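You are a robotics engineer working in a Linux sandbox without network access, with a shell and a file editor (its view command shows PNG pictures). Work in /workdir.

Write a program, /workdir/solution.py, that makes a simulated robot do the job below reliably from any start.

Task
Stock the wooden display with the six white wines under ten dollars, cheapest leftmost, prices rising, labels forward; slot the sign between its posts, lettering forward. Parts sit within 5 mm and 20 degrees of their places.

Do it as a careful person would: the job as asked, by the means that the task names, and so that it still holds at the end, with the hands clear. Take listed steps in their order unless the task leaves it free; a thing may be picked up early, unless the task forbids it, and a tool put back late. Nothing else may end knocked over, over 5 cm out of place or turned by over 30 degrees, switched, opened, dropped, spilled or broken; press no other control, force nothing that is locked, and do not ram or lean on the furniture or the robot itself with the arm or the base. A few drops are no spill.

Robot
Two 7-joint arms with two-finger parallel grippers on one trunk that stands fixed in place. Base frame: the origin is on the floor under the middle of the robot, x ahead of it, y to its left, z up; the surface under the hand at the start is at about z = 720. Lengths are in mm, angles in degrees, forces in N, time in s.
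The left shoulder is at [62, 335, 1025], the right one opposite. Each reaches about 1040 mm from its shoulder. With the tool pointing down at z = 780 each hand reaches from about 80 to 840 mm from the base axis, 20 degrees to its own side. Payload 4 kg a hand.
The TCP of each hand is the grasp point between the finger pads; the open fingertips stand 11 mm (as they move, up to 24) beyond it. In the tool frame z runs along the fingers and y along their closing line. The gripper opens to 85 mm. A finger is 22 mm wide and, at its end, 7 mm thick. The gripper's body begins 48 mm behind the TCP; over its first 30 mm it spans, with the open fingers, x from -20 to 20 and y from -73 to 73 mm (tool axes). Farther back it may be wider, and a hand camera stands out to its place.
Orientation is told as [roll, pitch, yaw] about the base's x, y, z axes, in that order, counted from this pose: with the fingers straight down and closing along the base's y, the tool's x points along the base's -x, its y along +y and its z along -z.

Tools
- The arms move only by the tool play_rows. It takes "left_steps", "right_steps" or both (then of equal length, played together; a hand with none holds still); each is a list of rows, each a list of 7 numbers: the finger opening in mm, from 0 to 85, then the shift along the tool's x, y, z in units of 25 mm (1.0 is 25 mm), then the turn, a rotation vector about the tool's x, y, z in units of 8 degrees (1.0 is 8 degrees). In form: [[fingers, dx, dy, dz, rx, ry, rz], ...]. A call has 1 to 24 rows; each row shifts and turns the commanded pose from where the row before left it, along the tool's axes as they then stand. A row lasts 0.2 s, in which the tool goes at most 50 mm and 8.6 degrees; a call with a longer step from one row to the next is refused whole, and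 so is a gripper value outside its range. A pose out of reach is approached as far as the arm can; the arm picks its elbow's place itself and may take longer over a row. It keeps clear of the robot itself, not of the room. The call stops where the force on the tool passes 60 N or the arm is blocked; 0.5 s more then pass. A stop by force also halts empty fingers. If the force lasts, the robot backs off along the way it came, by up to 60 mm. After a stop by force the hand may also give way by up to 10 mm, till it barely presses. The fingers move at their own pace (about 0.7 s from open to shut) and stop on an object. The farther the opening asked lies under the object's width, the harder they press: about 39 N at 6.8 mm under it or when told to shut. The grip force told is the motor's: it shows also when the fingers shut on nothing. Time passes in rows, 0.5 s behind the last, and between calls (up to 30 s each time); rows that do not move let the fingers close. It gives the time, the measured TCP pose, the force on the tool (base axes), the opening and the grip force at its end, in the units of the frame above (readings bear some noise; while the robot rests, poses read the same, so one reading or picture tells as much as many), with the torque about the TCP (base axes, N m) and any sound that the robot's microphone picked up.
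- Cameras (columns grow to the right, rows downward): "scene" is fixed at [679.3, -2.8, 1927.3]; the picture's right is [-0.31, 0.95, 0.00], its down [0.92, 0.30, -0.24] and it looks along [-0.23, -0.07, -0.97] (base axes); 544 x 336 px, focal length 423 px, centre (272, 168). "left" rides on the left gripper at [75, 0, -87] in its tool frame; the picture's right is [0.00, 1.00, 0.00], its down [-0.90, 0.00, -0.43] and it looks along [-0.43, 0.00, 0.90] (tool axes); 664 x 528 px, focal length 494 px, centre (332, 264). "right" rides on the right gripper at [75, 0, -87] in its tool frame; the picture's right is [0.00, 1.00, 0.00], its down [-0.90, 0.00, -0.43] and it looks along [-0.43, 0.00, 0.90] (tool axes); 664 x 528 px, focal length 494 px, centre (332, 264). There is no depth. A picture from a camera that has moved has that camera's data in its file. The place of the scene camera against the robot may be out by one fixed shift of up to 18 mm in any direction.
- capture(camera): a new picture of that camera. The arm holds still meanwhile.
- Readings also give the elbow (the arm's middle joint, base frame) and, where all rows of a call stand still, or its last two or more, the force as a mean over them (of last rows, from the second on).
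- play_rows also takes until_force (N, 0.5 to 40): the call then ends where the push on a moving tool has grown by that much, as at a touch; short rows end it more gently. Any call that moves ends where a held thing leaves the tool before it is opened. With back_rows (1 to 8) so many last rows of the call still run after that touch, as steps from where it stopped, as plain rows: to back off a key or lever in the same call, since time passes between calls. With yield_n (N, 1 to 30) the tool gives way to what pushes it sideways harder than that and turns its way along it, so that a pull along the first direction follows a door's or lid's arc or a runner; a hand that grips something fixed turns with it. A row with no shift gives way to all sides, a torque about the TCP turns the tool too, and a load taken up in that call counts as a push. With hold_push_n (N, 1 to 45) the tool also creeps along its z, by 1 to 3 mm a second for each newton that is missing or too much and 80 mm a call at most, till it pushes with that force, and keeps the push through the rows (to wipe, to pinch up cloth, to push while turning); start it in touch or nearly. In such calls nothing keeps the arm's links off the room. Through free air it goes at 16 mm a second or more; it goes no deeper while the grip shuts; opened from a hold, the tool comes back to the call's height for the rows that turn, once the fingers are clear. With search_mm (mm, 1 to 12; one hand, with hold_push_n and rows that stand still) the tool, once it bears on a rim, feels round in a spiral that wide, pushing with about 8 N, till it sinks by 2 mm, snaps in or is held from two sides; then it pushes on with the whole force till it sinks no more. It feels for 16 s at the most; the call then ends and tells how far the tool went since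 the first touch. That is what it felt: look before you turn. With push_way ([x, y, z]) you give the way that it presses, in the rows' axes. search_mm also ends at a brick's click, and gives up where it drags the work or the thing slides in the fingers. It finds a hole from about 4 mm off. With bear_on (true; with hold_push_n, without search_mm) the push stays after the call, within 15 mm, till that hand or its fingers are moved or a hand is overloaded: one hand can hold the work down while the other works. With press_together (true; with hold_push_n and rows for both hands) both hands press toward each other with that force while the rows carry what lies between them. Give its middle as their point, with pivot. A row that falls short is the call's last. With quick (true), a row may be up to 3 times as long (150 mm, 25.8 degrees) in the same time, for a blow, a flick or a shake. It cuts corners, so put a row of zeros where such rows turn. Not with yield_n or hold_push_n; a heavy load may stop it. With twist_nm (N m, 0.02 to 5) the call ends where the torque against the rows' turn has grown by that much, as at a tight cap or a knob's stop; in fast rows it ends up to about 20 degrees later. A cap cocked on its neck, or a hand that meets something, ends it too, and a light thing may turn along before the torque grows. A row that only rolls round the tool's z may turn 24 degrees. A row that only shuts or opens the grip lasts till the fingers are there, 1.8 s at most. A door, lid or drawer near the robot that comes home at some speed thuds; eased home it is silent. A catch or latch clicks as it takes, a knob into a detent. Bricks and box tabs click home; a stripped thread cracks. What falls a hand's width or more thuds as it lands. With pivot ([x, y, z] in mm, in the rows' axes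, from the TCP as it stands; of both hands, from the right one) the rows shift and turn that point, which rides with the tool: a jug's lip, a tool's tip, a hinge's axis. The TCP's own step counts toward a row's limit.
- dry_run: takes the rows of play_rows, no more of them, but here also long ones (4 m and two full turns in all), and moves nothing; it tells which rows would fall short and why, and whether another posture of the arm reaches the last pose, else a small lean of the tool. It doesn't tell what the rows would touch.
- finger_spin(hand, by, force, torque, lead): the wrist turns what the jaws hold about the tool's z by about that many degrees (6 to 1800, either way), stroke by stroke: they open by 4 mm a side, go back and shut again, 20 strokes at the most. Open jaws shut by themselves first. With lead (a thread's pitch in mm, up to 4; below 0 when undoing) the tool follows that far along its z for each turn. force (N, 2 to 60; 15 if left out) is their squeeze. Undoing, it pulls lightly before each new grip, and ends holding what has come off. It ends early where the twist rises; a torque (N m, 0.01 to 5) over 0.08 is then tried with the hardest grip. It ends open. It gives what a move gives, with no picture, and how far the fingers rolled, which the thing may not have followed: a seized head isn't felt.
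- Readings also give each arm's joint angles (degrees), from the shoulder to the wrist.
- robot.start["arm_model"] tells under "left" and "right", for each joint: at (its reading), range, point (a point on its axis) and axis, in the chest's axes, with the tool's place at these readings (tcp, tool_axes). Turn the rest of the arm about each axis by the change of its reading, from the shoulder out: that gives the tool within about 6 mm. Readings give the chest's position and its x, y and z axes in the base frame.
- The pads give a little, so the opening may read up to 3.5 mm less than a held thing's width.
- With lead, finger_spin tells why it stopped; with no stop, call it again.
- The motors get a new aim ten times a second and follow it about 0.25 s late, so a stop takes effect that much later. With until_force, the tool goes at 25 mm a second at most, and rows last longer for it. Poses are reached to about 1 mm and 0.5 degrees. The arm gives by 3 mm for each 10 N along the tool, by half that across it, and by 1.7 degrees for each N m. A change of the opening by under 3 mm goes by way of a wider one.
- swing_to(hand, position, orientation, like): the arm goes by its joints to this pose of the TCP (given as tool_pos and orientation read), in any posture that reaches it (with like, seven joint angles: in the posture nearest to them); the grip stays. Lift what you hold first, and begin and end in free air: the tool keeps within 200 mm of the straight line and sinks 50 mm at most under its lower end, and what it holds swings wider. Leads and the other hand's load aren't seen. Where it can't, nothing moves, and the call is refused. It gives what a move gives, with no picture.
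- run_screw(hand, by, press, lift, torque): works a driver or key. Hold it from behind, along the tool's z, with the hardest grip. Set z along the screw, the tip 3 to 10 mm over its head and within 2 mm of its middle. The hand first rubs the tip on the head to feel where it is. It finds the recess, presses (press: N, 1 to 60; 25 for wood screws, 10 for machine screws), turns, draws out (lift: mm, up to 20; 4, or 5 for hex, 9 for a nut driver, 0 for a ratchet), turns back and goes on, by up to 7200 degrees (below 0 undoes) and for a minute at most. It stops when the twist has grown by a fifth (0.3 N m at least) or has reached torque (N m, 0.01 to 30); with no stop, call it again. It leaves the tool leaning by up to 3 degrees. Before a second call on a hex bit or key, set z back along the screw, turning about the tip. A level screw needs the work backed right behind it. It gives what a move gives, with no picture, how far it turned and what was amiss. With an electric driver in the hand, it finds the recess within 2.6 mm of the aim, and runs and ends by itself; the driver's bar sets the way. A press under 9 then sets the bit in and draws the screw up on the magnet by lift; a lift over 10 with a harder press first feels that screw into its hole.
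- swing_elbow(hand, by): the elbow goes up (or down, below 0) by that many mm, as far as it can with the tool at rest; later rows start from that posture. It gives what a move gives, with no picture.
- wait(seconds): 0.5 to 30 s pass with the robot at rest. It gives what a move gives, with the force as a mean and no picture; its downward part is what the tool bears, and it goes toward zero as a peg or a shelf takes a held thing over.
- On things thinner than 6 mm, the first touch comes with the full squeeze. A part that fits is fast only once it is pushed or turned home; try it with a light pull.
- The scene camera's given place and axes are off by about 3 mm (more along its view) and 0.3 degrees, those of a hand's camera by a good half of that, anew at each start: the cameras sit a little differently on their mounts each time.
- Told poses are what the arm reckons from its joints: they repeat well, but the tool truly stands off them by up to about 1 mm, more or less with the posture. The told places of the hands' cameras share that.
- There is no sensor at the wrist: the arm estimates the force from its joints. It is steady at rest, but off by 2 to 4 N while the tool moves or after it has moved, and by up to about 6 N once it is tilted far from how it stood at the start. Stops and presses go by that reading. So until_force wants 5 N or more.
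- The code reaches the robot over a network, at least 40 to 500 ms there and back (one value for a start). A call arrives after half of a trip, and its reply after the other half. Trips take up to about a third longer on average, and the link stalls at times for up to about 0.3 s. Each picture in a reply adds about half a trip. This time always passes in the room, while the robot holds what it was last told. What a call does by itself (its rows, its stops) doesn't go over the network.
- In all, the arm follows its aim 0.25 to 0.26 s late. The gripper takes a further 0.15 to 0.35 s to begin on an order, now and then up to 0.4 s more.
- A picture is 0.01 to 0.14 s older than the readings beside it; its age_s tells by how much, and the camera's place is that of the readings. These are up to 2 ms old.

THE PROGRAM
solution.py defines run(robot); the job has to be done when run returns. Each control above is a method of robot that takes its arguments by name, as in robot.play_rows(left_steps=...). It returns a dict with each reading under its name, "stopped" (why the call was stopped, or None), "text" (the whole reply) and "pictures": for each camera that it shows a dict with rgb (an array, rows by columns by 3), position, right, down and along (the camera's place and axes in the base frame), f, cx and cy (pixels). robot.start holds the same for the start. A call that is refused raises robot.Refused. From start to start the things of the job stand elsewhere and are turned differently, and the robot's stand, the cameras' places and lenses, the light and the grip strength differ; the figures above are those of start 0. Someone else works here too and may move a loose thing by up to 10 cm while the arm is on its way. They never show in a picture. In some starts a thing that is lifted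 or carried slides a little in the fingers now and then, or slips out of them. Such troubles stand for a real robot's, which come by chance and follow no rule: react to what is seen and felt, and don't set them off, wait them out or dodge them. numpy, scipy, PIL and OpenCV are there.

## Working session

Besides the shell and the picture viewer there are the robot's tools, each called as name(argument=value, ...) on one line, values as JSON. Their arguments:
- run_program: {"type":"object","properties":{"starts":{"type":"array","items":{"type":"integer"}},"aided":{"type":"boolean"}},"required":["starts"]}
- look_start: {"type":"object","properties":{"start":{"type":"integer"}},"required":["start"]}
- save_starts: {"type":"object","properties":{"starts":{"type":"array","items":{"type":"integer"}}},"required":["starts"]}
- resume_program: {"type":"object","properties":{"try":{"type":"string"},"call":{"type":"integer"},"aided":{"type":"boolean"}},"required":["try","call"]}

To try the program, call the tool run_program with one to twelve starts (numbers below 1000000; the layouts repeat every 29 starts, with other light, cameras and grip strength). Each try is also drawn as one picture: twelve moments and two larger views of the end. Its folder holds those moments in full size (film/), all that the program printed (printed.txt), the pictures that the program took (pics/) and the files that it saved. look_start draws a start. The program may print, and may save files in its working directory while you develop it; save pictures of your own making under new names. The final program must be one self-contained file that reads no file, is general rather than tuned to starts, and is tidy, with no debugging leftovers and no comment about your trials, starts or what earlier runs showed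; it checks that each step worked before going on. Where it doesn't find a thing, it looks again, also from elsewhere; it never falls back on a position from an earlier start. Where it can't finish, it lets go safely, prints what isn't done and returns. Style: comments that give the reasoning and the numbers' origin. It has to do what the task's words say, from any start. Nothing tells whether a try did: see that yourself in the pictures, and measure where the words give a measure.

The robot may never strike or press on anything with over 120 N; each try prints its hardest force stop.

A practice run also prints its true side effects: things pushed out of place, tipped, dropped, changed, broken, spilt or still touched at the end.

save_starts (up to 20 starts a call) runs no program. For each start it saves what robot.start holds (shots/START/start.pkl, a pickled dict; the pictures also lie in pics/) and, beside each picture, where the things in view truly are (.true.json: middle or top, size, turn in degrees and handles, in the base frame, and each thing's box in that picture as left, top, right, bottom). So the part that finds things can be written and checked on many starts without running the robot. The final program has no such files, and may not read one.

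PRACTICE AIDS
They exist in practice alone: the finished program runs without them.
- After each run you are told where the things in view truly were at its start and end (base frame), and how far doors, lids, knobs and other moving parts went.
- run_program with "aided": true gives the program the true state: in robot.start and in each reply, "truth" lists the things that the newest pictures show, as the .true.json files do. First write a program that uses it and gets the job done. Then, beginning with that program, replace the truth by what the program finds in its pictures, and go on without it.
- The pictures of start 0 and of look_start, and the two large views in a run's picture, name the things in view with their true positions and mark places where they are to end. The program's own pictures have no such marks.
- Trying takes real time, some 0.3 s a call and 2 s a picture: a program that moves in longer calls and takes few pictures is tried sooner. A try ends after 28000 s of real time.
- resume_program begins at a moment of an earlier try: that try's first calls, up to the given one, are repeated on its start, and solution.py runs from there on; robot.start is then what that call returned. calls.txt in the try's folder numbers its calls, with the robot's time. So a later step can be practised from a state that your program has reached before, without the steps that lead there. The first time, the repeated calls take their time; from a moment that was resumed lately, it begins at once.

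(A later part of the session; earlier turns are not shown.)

View /workdir/tmp/h0.png

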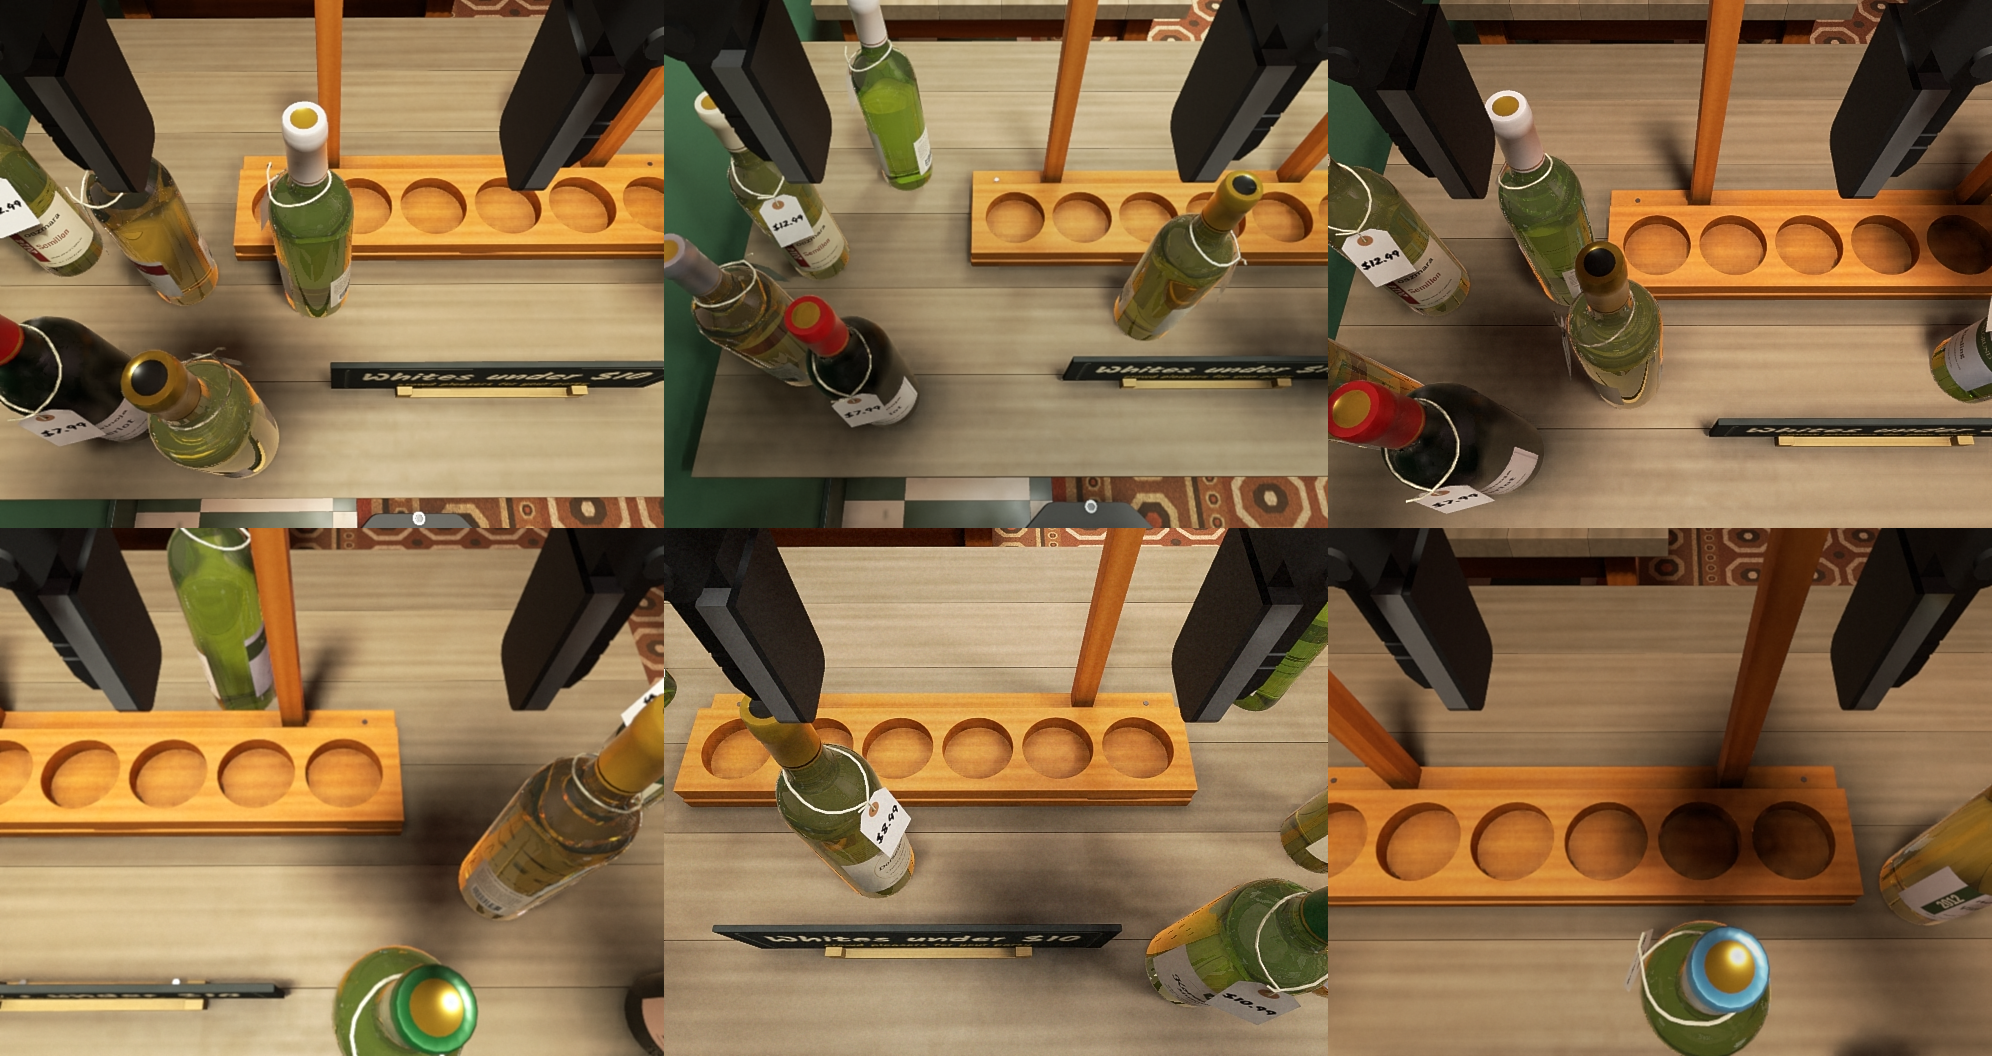

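View /workdir/tmp/h1.png

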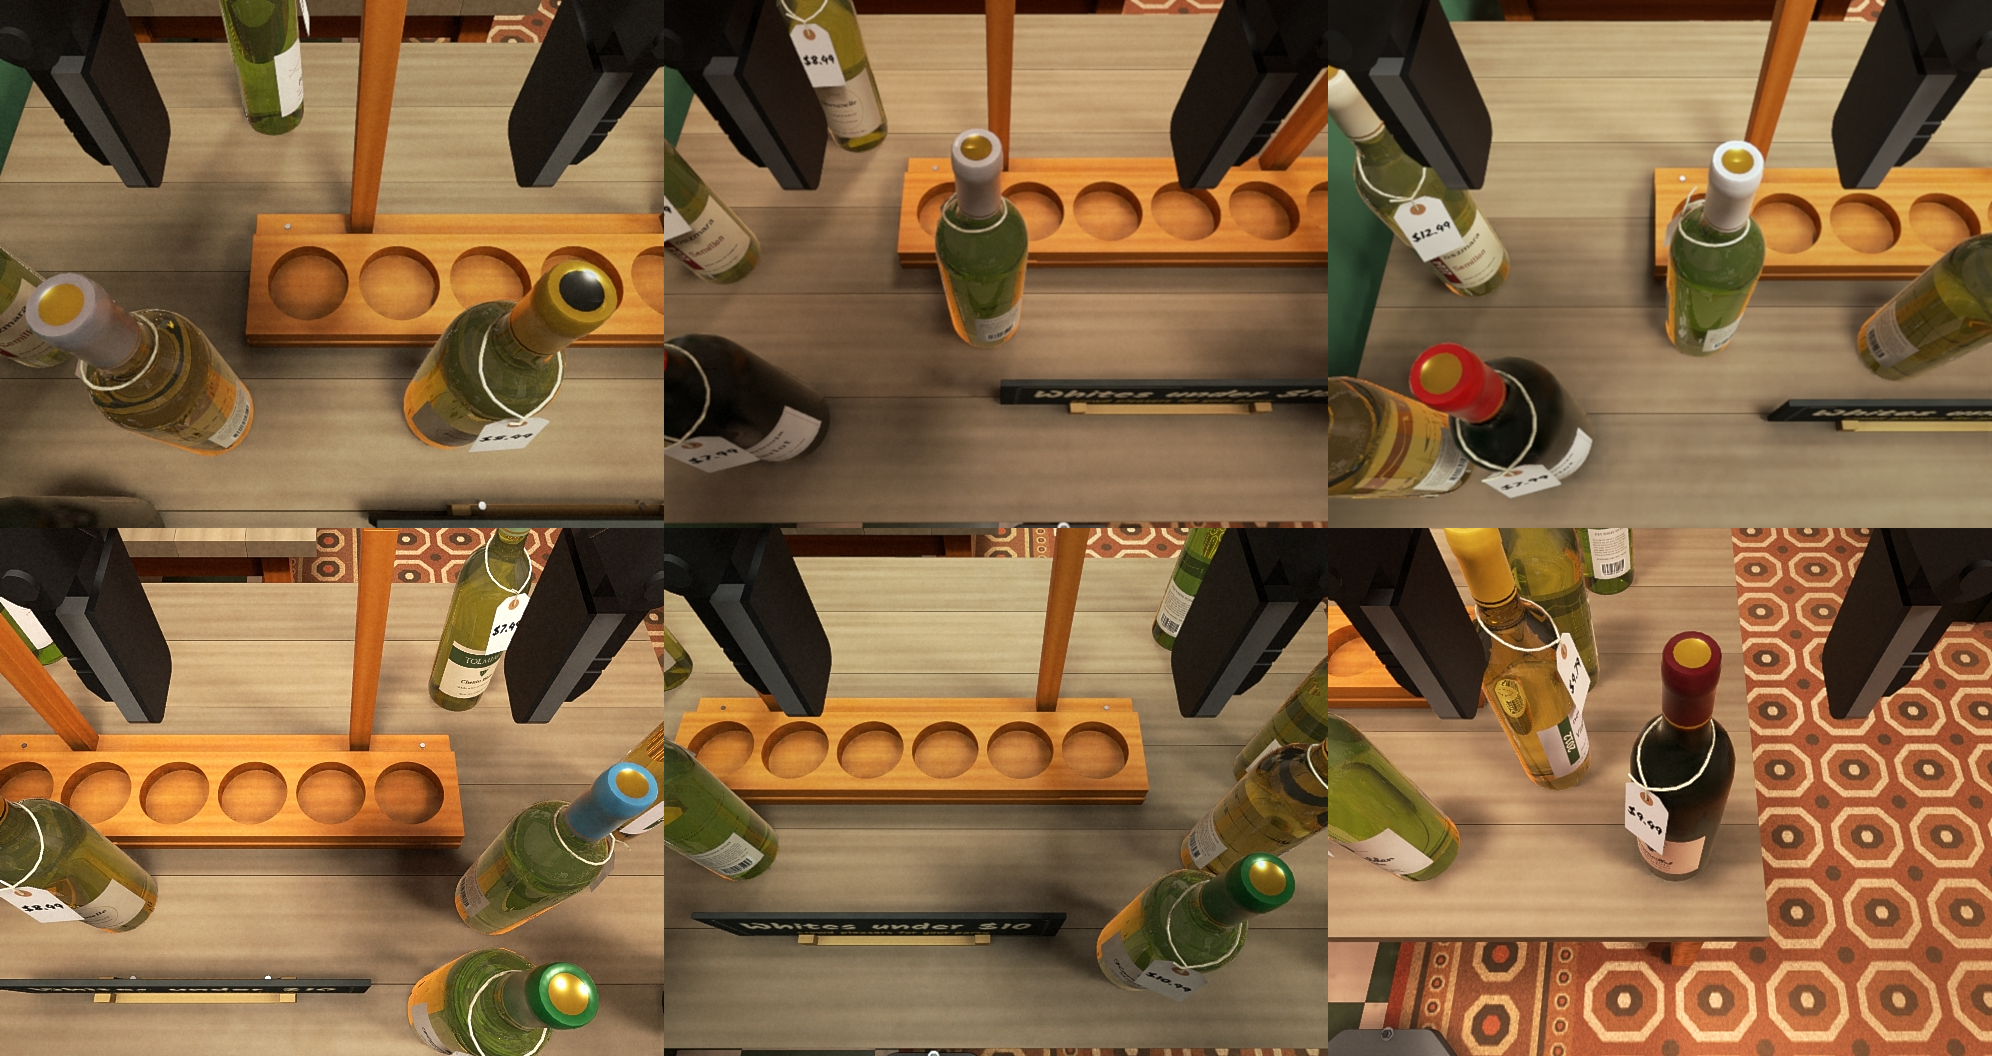

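```bash
mkdir -p /workdir/dev; cd /workdir; cat > dev/explib.py <<'EOF'
import numpy as np, pickle, time, json
from scipy.spatial.transform import Rotation as Rot
R0=np.diag([-1.,1.,-1.])
def ori2R(o): return Rot.from_euler('xyz',o,degrees=True).as_matrix()@R0
def R2ori(R): return Rot.from_matrix(R@R0).as_euler('xyz',degrees=True)
def toolR(az,pitch,roll=0):
    return Rot.from_euler('z',az,degrees=True).as_matrix()@Rot.from_euler('y',-pitch,degrees=True).as_matrix()@R0@Rot.from_euler('z',roll,degrees=True).as_matrix()
CAM=np.array([75,0,-87.]); CA=np.degrees(np.arctan2(.432,.902))
def campose(c,target,roll=0):
    d=np.array(target,float)-c; az=np.degrees(np.arctan2(d[1],d[0])); p=np.degrees(np.arctan2(np.hypot(d[0],d[1]),-d[2]))
    R=toolR(az,p-CA,0) if roll==0 else toolR(az,p+CA,180)
    return np.array(c,float)-R@CAM,R
class Rob:
    def __init__(s,robot):
        s.r=robot; s.last=robot.start; s.gap={'left':85,'right':85}; s.n=0; s.truth=robot.start.get('truth')
    def pose(s,h): return np.array(s.last[h+'_tool_pos'],float),ori2R(s.last[h+'_orientation'])
    def rows(s,h,p,R,step=40,turn=8):
        p0,Ra=s.pose(h); p=np.array(p,float)
        rv=Rot.from_matrix(Ra.T@R).as_rotvec()
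        n=int(max(1,np.ceil(np.linalg.norm(p-p0)/step),np.ceil(np.degrees(np.linalg.norm(rv))/turn)))
        out=[]; dR=Rot.from_rotvec(rv/n).as_matrix(); Rc=Ra
        for i in range(n):
            out.append([s.gap[h]]+list(Rc.T@(p-p0)/n/25)+list(np.degrees(rv/n)/8)); Rc=Rc@dR
        return [[float(x) for x in r] for r in out]
    def move(s,h,p,R=None,step=40,turn=8,**kw):
        if R is None: R=s.pose(h)[1]
        rows=s.rows(h,p,R,step,turn)
        for i in range(0,len(rows),24):
            t=time.time()
            s.last=s.r.play_rows(**{h+'_steps':rows[i:i+24]},**kw)
            if s.last['stopped']: print('STOP',s.last['stopped']); break
        q,Q=s.pose(h)
        print(h,'move',np.round(p,1),'err',np.round(q-p,1),round(np.degrees(Rot.from_matrix(Q.T@R).magnitude()),2),'F',s.last[h+'_ft_force'],'T',s.last[h+'_torque'],'gap',s.last[h+'_finger_gap'],'q',s.last[h+'_joint angles'],'t',s.last['time_s'],'pics',list(s.last.get('pictures',{})),'real %.1f'%(time.time()-t))
    def grip(s,h,g):
        s.gap[h]=g; s.last=s.r.play_rows(**{h+'_steps':[[g,0,0,0,0,0,0]]*2})
        print(h,'grip',g,s.last[h+'_finger_gap'],s.last[h+'_gripper_force'],s.last[h+'_ft_force'])
    def look(s,c,name=None):
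        t=time.time(); r=s.r.capture(camera=c); s.n+=1
        pickle.dump(r,open(f'x_{name or s.n}.pkl','wb'))
        if 'truth' in r: s.truth=r['truth']
        print('look',c,name or s.n,'real %.1f'%(time.time()-t))
        return r
EOF
cat > solution.py <<'EOF'
import sys,os; sys.path.insert(0,'/workdir/dev')
from explib import *
def run(robot):
    print(os.getcwd(), [m for m in dir(robot) if not m.startswith('_')])
    print(robot.start.get('truth'))
    b=Rob(robot)
    b.move('right',[300,-350,1300],toolR(0,0))
    print(b.last['text'])
    b.move('left',[300,335,1300],toolR(0,0))
    r=b.look('scene'); print(r['text'], r.keys())
    b.look('left'); b.look('right')
    for c,t in [([330,100,1330],[640,15,1050]),([480,190,1400],[650,190,1100]),([400,100,1200],[640,190,1100]),([250,100,1150],[560,15,800])]:
        p,R=campose(np.array(c,float),t)
        print(robot.dry_run(left_steps=b.rows('left',p,R)[:24])['text'])
        b.move('left',p,R); b.look('left')
    b.move('left',[300,335,1300],toolR(0,0))
    for c,t in [([200,-230,1150],[472,-365,900]),([330,-130,1150],[707,-99,1000]),([400,-100,1300],[640,-160,1100])]:
        p,R=campose(np.array(c,float),t)
        b.move('right',p,R); b.look('right')
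EOF
```

```text
(no output)
```

run_program(starts=[0], aided=true)

```text
start 0: the program ran to its end; ended at 24 s after 24 calls; force stops 0; side effects: none; picture: runs/003_start0/film.png
truly, at the start (base frame, mm): pinot gris bottle middle [494.0, 363.0, 868.0], turned -147.0 degrees; riesling bottle middle [707.0, -99.0, 868.0], turned 16.0 degrees; chenin blanc bottle middle [569.0, -493.0, 868.0], turned -171.0 degrees; chardonnay bottle middle [317.0, 275.0, 868.0], turned 80.0 degrees; sauvignon blanc bottle middle [484.0, 207.0, 868.0], turned 156.0 degrees; viognier bottle middle [472.0, -365.0, 868.0], turned 46.0 degrees; chalkboard sign middle [365.0, 15.0, 773.0], turned -90.0 degrees; muscadet bottle middle [339.0, -233.0, 868.0], turned -114.0 degrees; merlot bottle middle [339.0, 393.0, 868.0], turned -76.0 degrees; gamay bottle middle [340.0, -491.0, 868.0], turned -130.0 degrees
truly, at the end (base frame, mm): pinot gris bottle middle [494.0, 363.0, 868.0], turned -147.0 degrees; riesling bottle middle [707.0, -99.0, 868.0], turned 16.0 degrees; chenin blanc bottle middle [569.0, -493.0, 868.0], turned -171.0 degrees; chardonnay bottle middle [317.0, 275.0, 868.0], turned 80.0 degrees; sauvignon blanc bottle middle [484.0, 207.0, 868.0], turned 156.0 degrees; viognier bottle middle [472.0, -365.0, 868.0], turned 46.0 degrees; chalkboard sign middle [365.0, 15.0, 773.0], turned -90.0 degrees
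far as the arm can: row 7 (row 7: joint 6, 7 at its end (1 is at the shoulder); short by 26.0 mm and 0.0 degrees)
right joints allow a turn about the tool's z of: [360.0, 0.0]
chest position: [0.1, -0.1, 1024.8]
chest axes: [[1.0, 0.0, 0.0], [0.0, 1.0, 0.0], [0.0, 0.0, 1.0]]
left move [ 300  335 1300] err [  4.1 -22.7 -18.9] 0.17 F [0.8, -0.9, -0.3] T [0.09, 0.21, 0.19] gap 85.2 q [10.4, -4.8, 5.7, 67.1, 0.4, 117.6, 175.5] t 4.9 pics [] real 1.5
look scene 1 real 1.1
taken dict_keys(['stopped', 'text', 'taken', 'truth', 'pictures'])
look left 2 real 1.3
look right 3 real 1.2
every row is in reach
left move [ 429.7   72.7 1279.9] err [ 0.4 -0.1  0.1] 0.08 F [0.3, -1.2, 0.2] T [0.11, 0.05, 0.24] gap 85.2 q [29.7, 7.0, -14.9, 60.5, 12.8, 91.8, 154.1] t 8.3 pics [] real 1.9
look left 4 real 1.9
left hand would fall short: row 4, 5 (row 4: joint 6 at its end (1 is at the shoulder); short by 36.0 mm and 5.0 degrees; no clear posture reaches the last pose from here; it does with the tool turned by [0.0, -30.0, 0.0] degrees about the base axes)
left move [ 560.8  190.  1318.4] err [-52.9 -46.  -16.5] 10.06 F [-0.6, -2.0, -0.3] T [0.19, 0.01, 0.23] gap 85.2 q [26.1, 25.1, 5.5, 25.6, 0.2, 117.6, 164.6] t 10.6 pics [] real 1.7
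look left 5 real 1.4
every row is in reach
left move [ 506.9  140.1 1187.7] err [0.5 0.6 0.2] 0.32 F [-0.6, -1.3, -0.9] T [0.15, -0.11, 0.41] gap 85.2 q [60.8, 6.6, 16.6, 88.9, 39.5, 69.1, 105.2] t 13.0 pics [] real 1.5
look left 6 real 1.5
every row is in reach
left move [ 343.7   74.3 1088.7] err [-1.2  0.5  0.1] 0.4 F [0.7, -1.7, -0.2] T [0.17, 0.14, 0.24] gap 85.2 q [60.6, -1.0, 10.6, 102.1, 10.9, 65.2, 142.3] t 15.2 pics [] real 1.6
look left 7 real 1.3
left move [ 300  335 1300] err [  3.7 -19.1 -16.3] 1.5 F [-0.9, -1.1, -0.8] T [0.12, -0.12, 0.12] gap 85.2 q [49.2, -8.1, 35.9, 67.8, 5.4, 117.5, 170.0] t 18.0 pics [] real 2.4
right move [ 293.8 -276.5 1102.7] err [ 0.6 -1.  -0.5] 0.4 F [-0.5, 0.6, -1.5] T [-0.12, -0.12, -0.04] gap 85.2 q [-123.1, 21.2, -167.5, 117.3, 29.3, 76.5, 103.7] t 20.1 pics [] real 2.1
look right 8 real 1.6
right move [ 443.8 -120.6 1137.1] err [-0.4  0.8  0.9] 0.23 F [0.5, 0.2, -3.9] T [0.05, -0.5, -0.07] gap 85.2 q [-97.5, 6.1, -144.9, 109.4, 42.0, 49.2, 117.5] t 22.1 pics [] real 1.5
look right 9 real 1.2
right move [ 502.  -125.5 1253.7] err [-0.6 -0.2 -0.6] 0.42 F [-0.3, 1.2, -1.8] T [-0.38, -0.18, -0.14] gap 85.2 q [-118.9, -15.5, -137.5, 58.6, 3.7, 88.6, 145.1] t 23.9 pics [] real 1.3
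look right 10 real 1.4
```

```bash
cd /workdir; ls runs/003_start0 runs/003_start0/pics; head -c 2500 runs/003_start0/printed.txt; cat runs/003_start0/calls.txt | head -8 | cut -c1-200; cat > dev/mont.py <<'EOF'
import cv2,numpy as np,sys
def mont(files,out,cols=3,rot=True,scale=1):
    ims=[cv2.imread(f) if isinstance(f,str) else f for f in files]
    if rot: ims=[cv2.rotate(i,cv2.ROTATE_180) if i.shape[0]==528 else i for i in ims]
    H=max(i.shape[0] for i in ims); W=max(i.shape[1] for i in ims)
    ims=[cv2.copyMakeBorder(i,0,H-i.shape[0],0,W-i.shape[1],cv2.BORDER_CONSTANT) for i in ims]
    while len(ims)%cols: ims.append(np.zeros_like(ims[0]))
    m=np.vstack([np.hstack(ims[r:r+cols]) for r in range(0,len(ims),cols)])
    if scale!=1: m=cv2.resize(m,None,fx=scale,fy=scale,interpolation=cv2.INTER_AREA if scale<1 else cv2.INTER_CUBIC)
    cv2.imwrite(out,m)
if __name__=='__main__': mont(sys.argv[3:],sys.argv[1],int(sys.argv[2]))
EOF
python3 dev/mont.py tmp/a.png 3 $(ls runs/003_start0/pics/*.png | tail -9)
```

```text
runs/003_start0:
calls.txt
film
film.png
pics
printed.txt
solution.py
x_1.pkl
x_10.pkl
x_2.pkl
x_3.pkl
x_4.pkl
x_5.pkl
x_6.pkl
x_7.pkl
x_8.pkl
x_9.pkl

runs/003_start0/pics:
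000_left.json
000_left.png
000_right.json
000_right.png
000_scene.json
000_scene.png
003_scene.json
003_scene.png
004_left.json
004_left.png
005_right.json
005_right.png
008_left.json
008_left.png
012_left.json
012_left.png
015_left.json
015_left.png
018_left.json
018_left.png
022_right.json
022_right.png
024_right.json
024_right.png
027_right.json
027_right.png
/workdir/runs/003_start0 ['Refused', 'start']
[{'name': 'pinot gris bottle', 'centre': [494.0, 363.0, 868.0], 'size': [75.0, 87.0, 296.0], 'yaw': -147.0, 'tilt': 0, 'foot_top_z': [720.0, 1016.0]}, {'name': 'riesling bottle', 'centre': [707.0, -99.0, 868.0], 'size': [75.0, 87.0, 296.0], 'yaw': 16.0, 'tilt': 0, 'foot_top_z': [720.0, 1016.0]}, {'name': 'chenin blanc bottle', 'centre': [569.0, -493.0, 868.0], 'size': [75.0, 87.0, 296.0], 'yaw': -171.0, 'tilt': 0, 'foot_top_z': [720.0, 1016.0]}, {'name': 'chardonnay bottle', 'centre': [317.0, 275.0, 868.0], 'size': [75.0, 87.0, 296.0], 'yaw': 80.0, 'tilt': 0, 'foot_top_z': [720.0, 1016.0]}, {'name': 'sauvignon blanc bottle', 'centre': [484.0, 207.0, 868.0], 'size': [75.0, 87.0, 296.0], 'yaw': 156.0, 'tilt': 0, 'foot_top_z': [720.0, 1016.0]}, {'name': 'viognier bottle', 'centre': [472.0, -365.0, 868.0], 'size': [75.0, 87.0, 296.0], 'yaw': 46.0, 'tilt': 0, 'foot_top_z': [720.0, 1016.0]}, {'name': 'chalkboard sign', 'centre': [365.0, 15.0, 773.0], 'size': [340.0, 6.0, 95.0], 'yaw': -90.0, 'tilt': 0, 'foot_top_z': [726.0, 821.0]}, {'name': 'muscadet bottle', 'centre': [339.0, -233.0, 868.0], 'size': [75.0, 87.0, 296.0], 'yaw': -114.0, 'tilt': 0, 'foot_top_z': [720.0, 1016.0]}, {'name': 'merlot bottle', 'centre': [339.0, 393.0, 868.0], 'size': [75.0, 87.0, 296.0], 'yaw': -76.0, 'tilt': 0, 'foot_top_z': [720.0, 1016.0]}, {'name': 'gamay bottle', 'centre': [340.0, -491.0, 868.0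], 'size': [75.0, 87.0, 296.0], 'yaw': -130.0, 'tilt': 0, 'foot_top_z': [720.0, 1016.0]}]
right move [ 300 -350 1300] err [ 11.4  14.4 -18.6] 0.24 F [-0.5, 1.6, -1.6] T [-0.12, 0.08, -0.03] gap 85.2 q [-107.2, 6.3, -114.6, 64.7, 6.4, 117.6, 175.3] t 3.3 pics [] real 2.8
time_s: 3.3
left_tool_pos: [328.1, 183.5, 1182.1]
left_orientation: [0.0, 0.0, -0.1]
left_ft_force: [0.2, 0.0, -1.0]
left_torque: [0.08, 0.32, 0.16]
left_finger_gap: 85.2
left_gripper_force: 0.1
left_joint angles: [20.3, -0.6, -7.9, 82.1, -0.1, 98.4, 151.8]
left_elbow: [57.0, 337.2, 1446.0]
right_tool_pos: [311.4, -335.6, 1281.4]
right_orientation: [0.1, -0.1, -0.2]
right_ft_force: [-0.5, 1.6, -1.6]
right_torque: [-0.12, 0.08, -0.03]
right_finger_gap: 85.2
right_gripper_force: 0.0
right_joint angles: [-107.2, 6.3, -114.6, 64.7, 6.4, 117.6, 175.3]
right_elbow: [34.2, -365.1, 1444.1]
right hand out of reach, approached as far as the arm can: row 7 (row 7: joint 6, 7 at its end (1 is at the shoulder); short by 26.0 mm and 0.0 degrees)
right joints allow a turn about the tool's z of:1 3.3 s play_rows
2 4.9 s play_rows
3 5.3 s capture
4 5.5 s capture
5 5.7 s capture
6 5.9 s dry_run
7 8.3 s play_rows
8 8.5 s capture
```

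View /workdir/tmp/a.png

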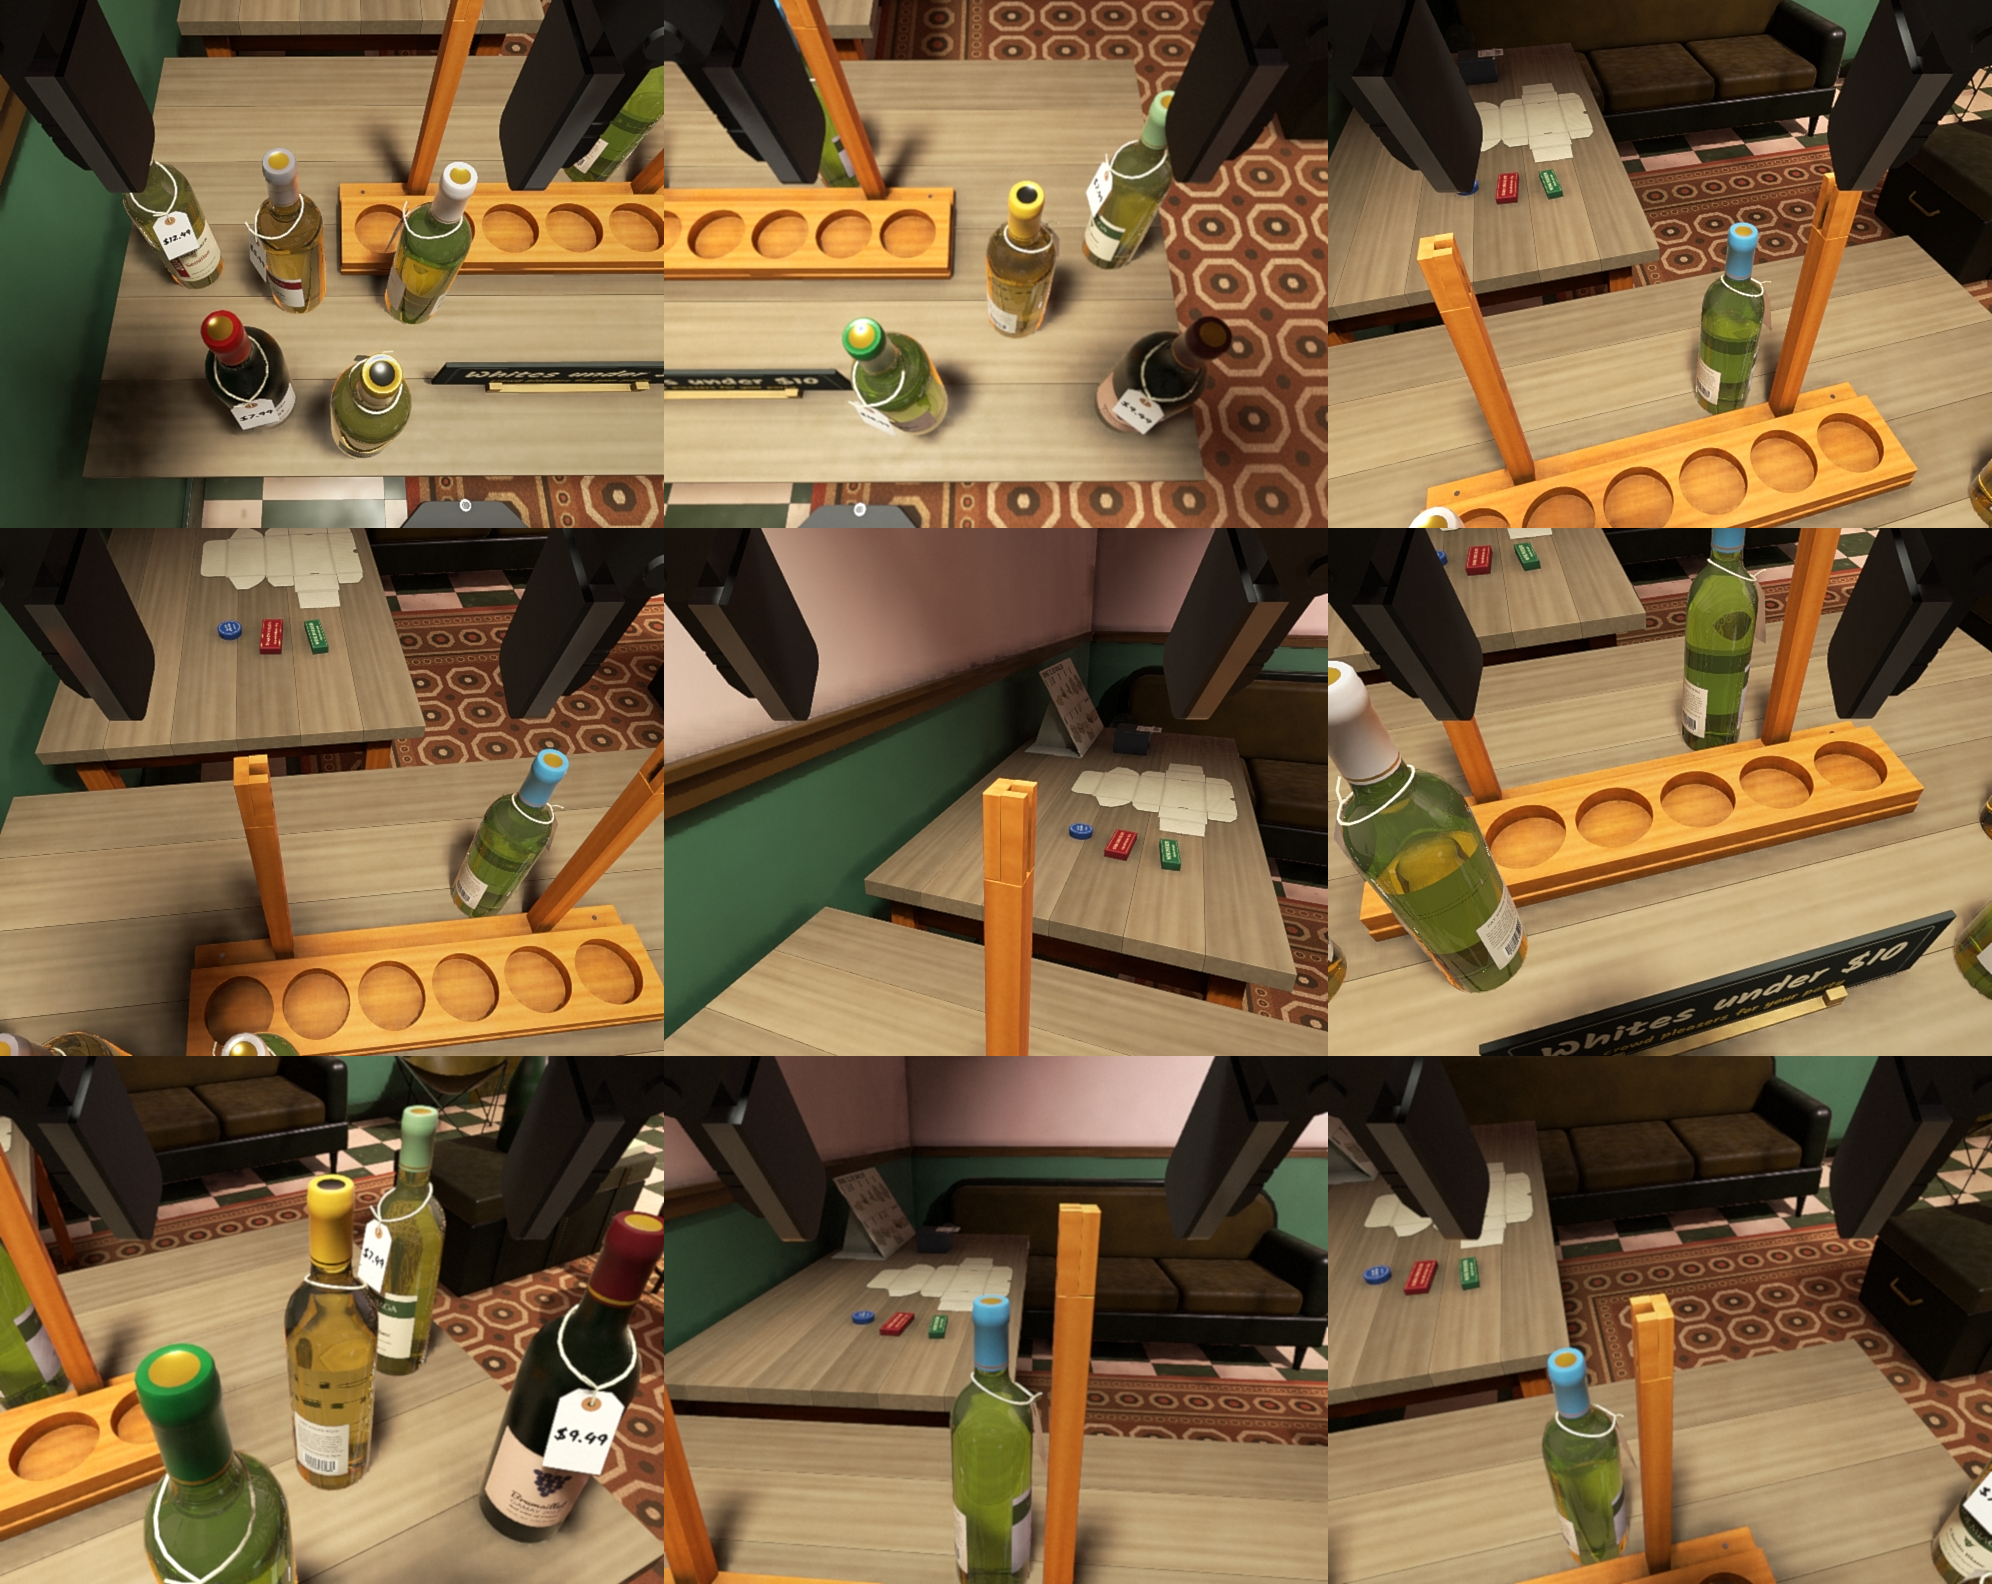

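View /workdir/runs/003_start0/film.png

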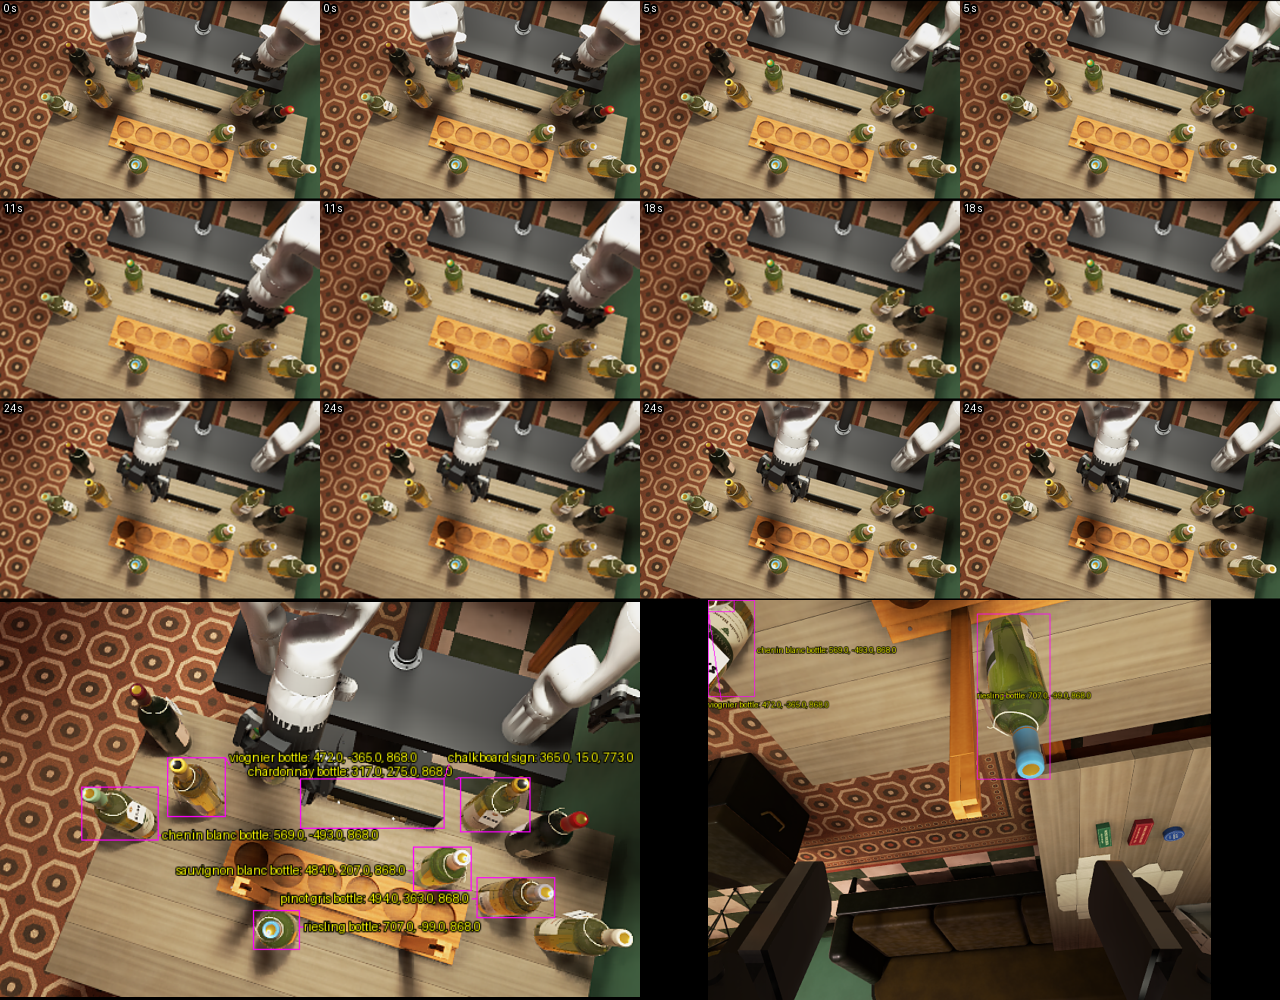

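```bash
cd /workdir; cat > dev/geo.py <<'EOF'
import cv2,numpy as np,json,glob,pickle
def load(png):
    d=json.load(open(png[:-4]+'.json')); d={k:(np.array(v) if isinstance(v,list) else v) for k,v in d.items()}
    d['rgb']=cv2.imread(png)[...,::-1].copy(); return d
def proj(p,X):
    D=np.asarray(X,float)-p['position']; z=D@p['along']
    return np.stack([p['cx']+p['f']*(D@p['right'])/z,p['cy']+p['f']*(D@p['down'])/z],-1)
def ray(p,u,v):
    return p['along']+(u-p['cx'])/p['f']*p['right']+(v-p['cy'])/p['f']*p['down']
def plane(p,o,a,b,na,nb,s,off=0.5):
    A,B=np.meshgrid(np.arange(na)*s,np.arange(nb)*s)
    X=np.array(o,float)+A[...,None]*np.array(a,float)+B[...,None]*np.array(b,float)
    uv=(proj(p,X)-off).astype(np.float32)
    return cv2.remap(p['rgb'],uv[...,0],uv[...,1],cv2.INTER_CUBIC)
def grid(im,a0,b0,da,db,s,every=10):
    im=np.ascontiguousarray(im)
    for i in range(0,im.shape[1]):
        v=a0+da*i*s
        if abs(v/every-round(v/every))<s/every/2-1e-9: cv2.line(im,(i,0),(i,8),(0,255,255)); cv2.putText(im,f'{v:.0f}',(i-10,20),0,.35,(0,255,255))
    for i in range(0,im.shape[0]):
        v=b0+db*i*s
        if abs(v/every-round(v/every))<s/every/2-1e-9: cv2.line(im,(0,i),(8,i),(0,255,255)); cv2.putText(im,f'{v:.0f}',(10,i+3),0,.35,(0,255,255))
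    return im
def save(f,im): cv2.imwrite(f,np.ascontiguousarray(im[...,::-1]))
EOF
cat > tmp/t.py <<'EOF'
import sys; sys.path.insert(0,'dev')
from geo import *
P={n:load(f'runs/003_start0/pics/{n}.png') for n in ['004_left','005_right','008_left','012_left','015_left','018_left','022_right','024_right','027_right']}
def tri(obs):
    A=0;b=0
    for n,u,v in obs:
        p=P[n]; d=ray(p,664-u,528-v); d/=np.linalg.norm(d); M=np.eye(3)-np.outer(d,d); A=A+M; b=b+M@p['position']
    X=np.linalg.solve(A,b); return X.round(1),[ (np.array([664,528])-proj(P[n],X)-[u,v]).round(1) for n,u,v in obs]
print('left post top', tri([('008_left',1436-1328,243),('012_left',251,765-528),('015_left',1010-664,787-528)]))
print('right post top', tri([('024_right',1079-664,1208-1056),('027_right',1651-1328,1302-1056)]))
print('pocket 6', tri([('005_right',907-664,230),('008_left',1850-1328,442),('012_left',609,971-528),('018_left',1850-1328,766-528)]))
print('pocket 2', tri([('004_left',444,226),('012_left',316,1004-528),('018_left',1526-1328,838-528)]))
print('riesling top', tri([('008_left',1743-1328,230),('012_left',551,761-528),('024_right',990-664,1299-1056),('027_right',1567-1328,1358-1056)]))
ims=[]
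for n in ['004_left','005_right','012_left','018_left']:
    ims.append(grid(plane(P[n],[660,300,762],[0,-1,0],[-1,0,0],1500,400,.4),300,660,-1,-1,.4,20))
save('tmp/a.png',np.vstack(ims))
EOF
python3 tmp/t.py
```

```text
left post top (array([ 655. ,  186.1, 1098.6]), [array([-0. ,  0.1]), array([-1.2,  0.7]), array([ 1.7, -0.5])])
right post top (array([ 658.9, -157.4, 1101.7]), [array([ 1.4, -0.3]), array([-1.3,  0.4])])
pocket 6 (array([ 575.3, -210.9,  762.3]), [array([0. , 4.1]), array([-0.8, -1.6]), array([-0.8, -0.9]), array([ 0.2, -2.5])])
pocket 2 (array([576.8, 150.7, 755.7]), [array([0.9, 3.5]), array([-1.3, -2.1]), array([-0.4, -2.5])])
riesling top (array([ 707. ,  -94. , 1018.2]), [array([ 0.4, -1. ]), array([ 1.9, -2.7]), array([0.7, 2.3]), array([-3. ,  2.6])])
```

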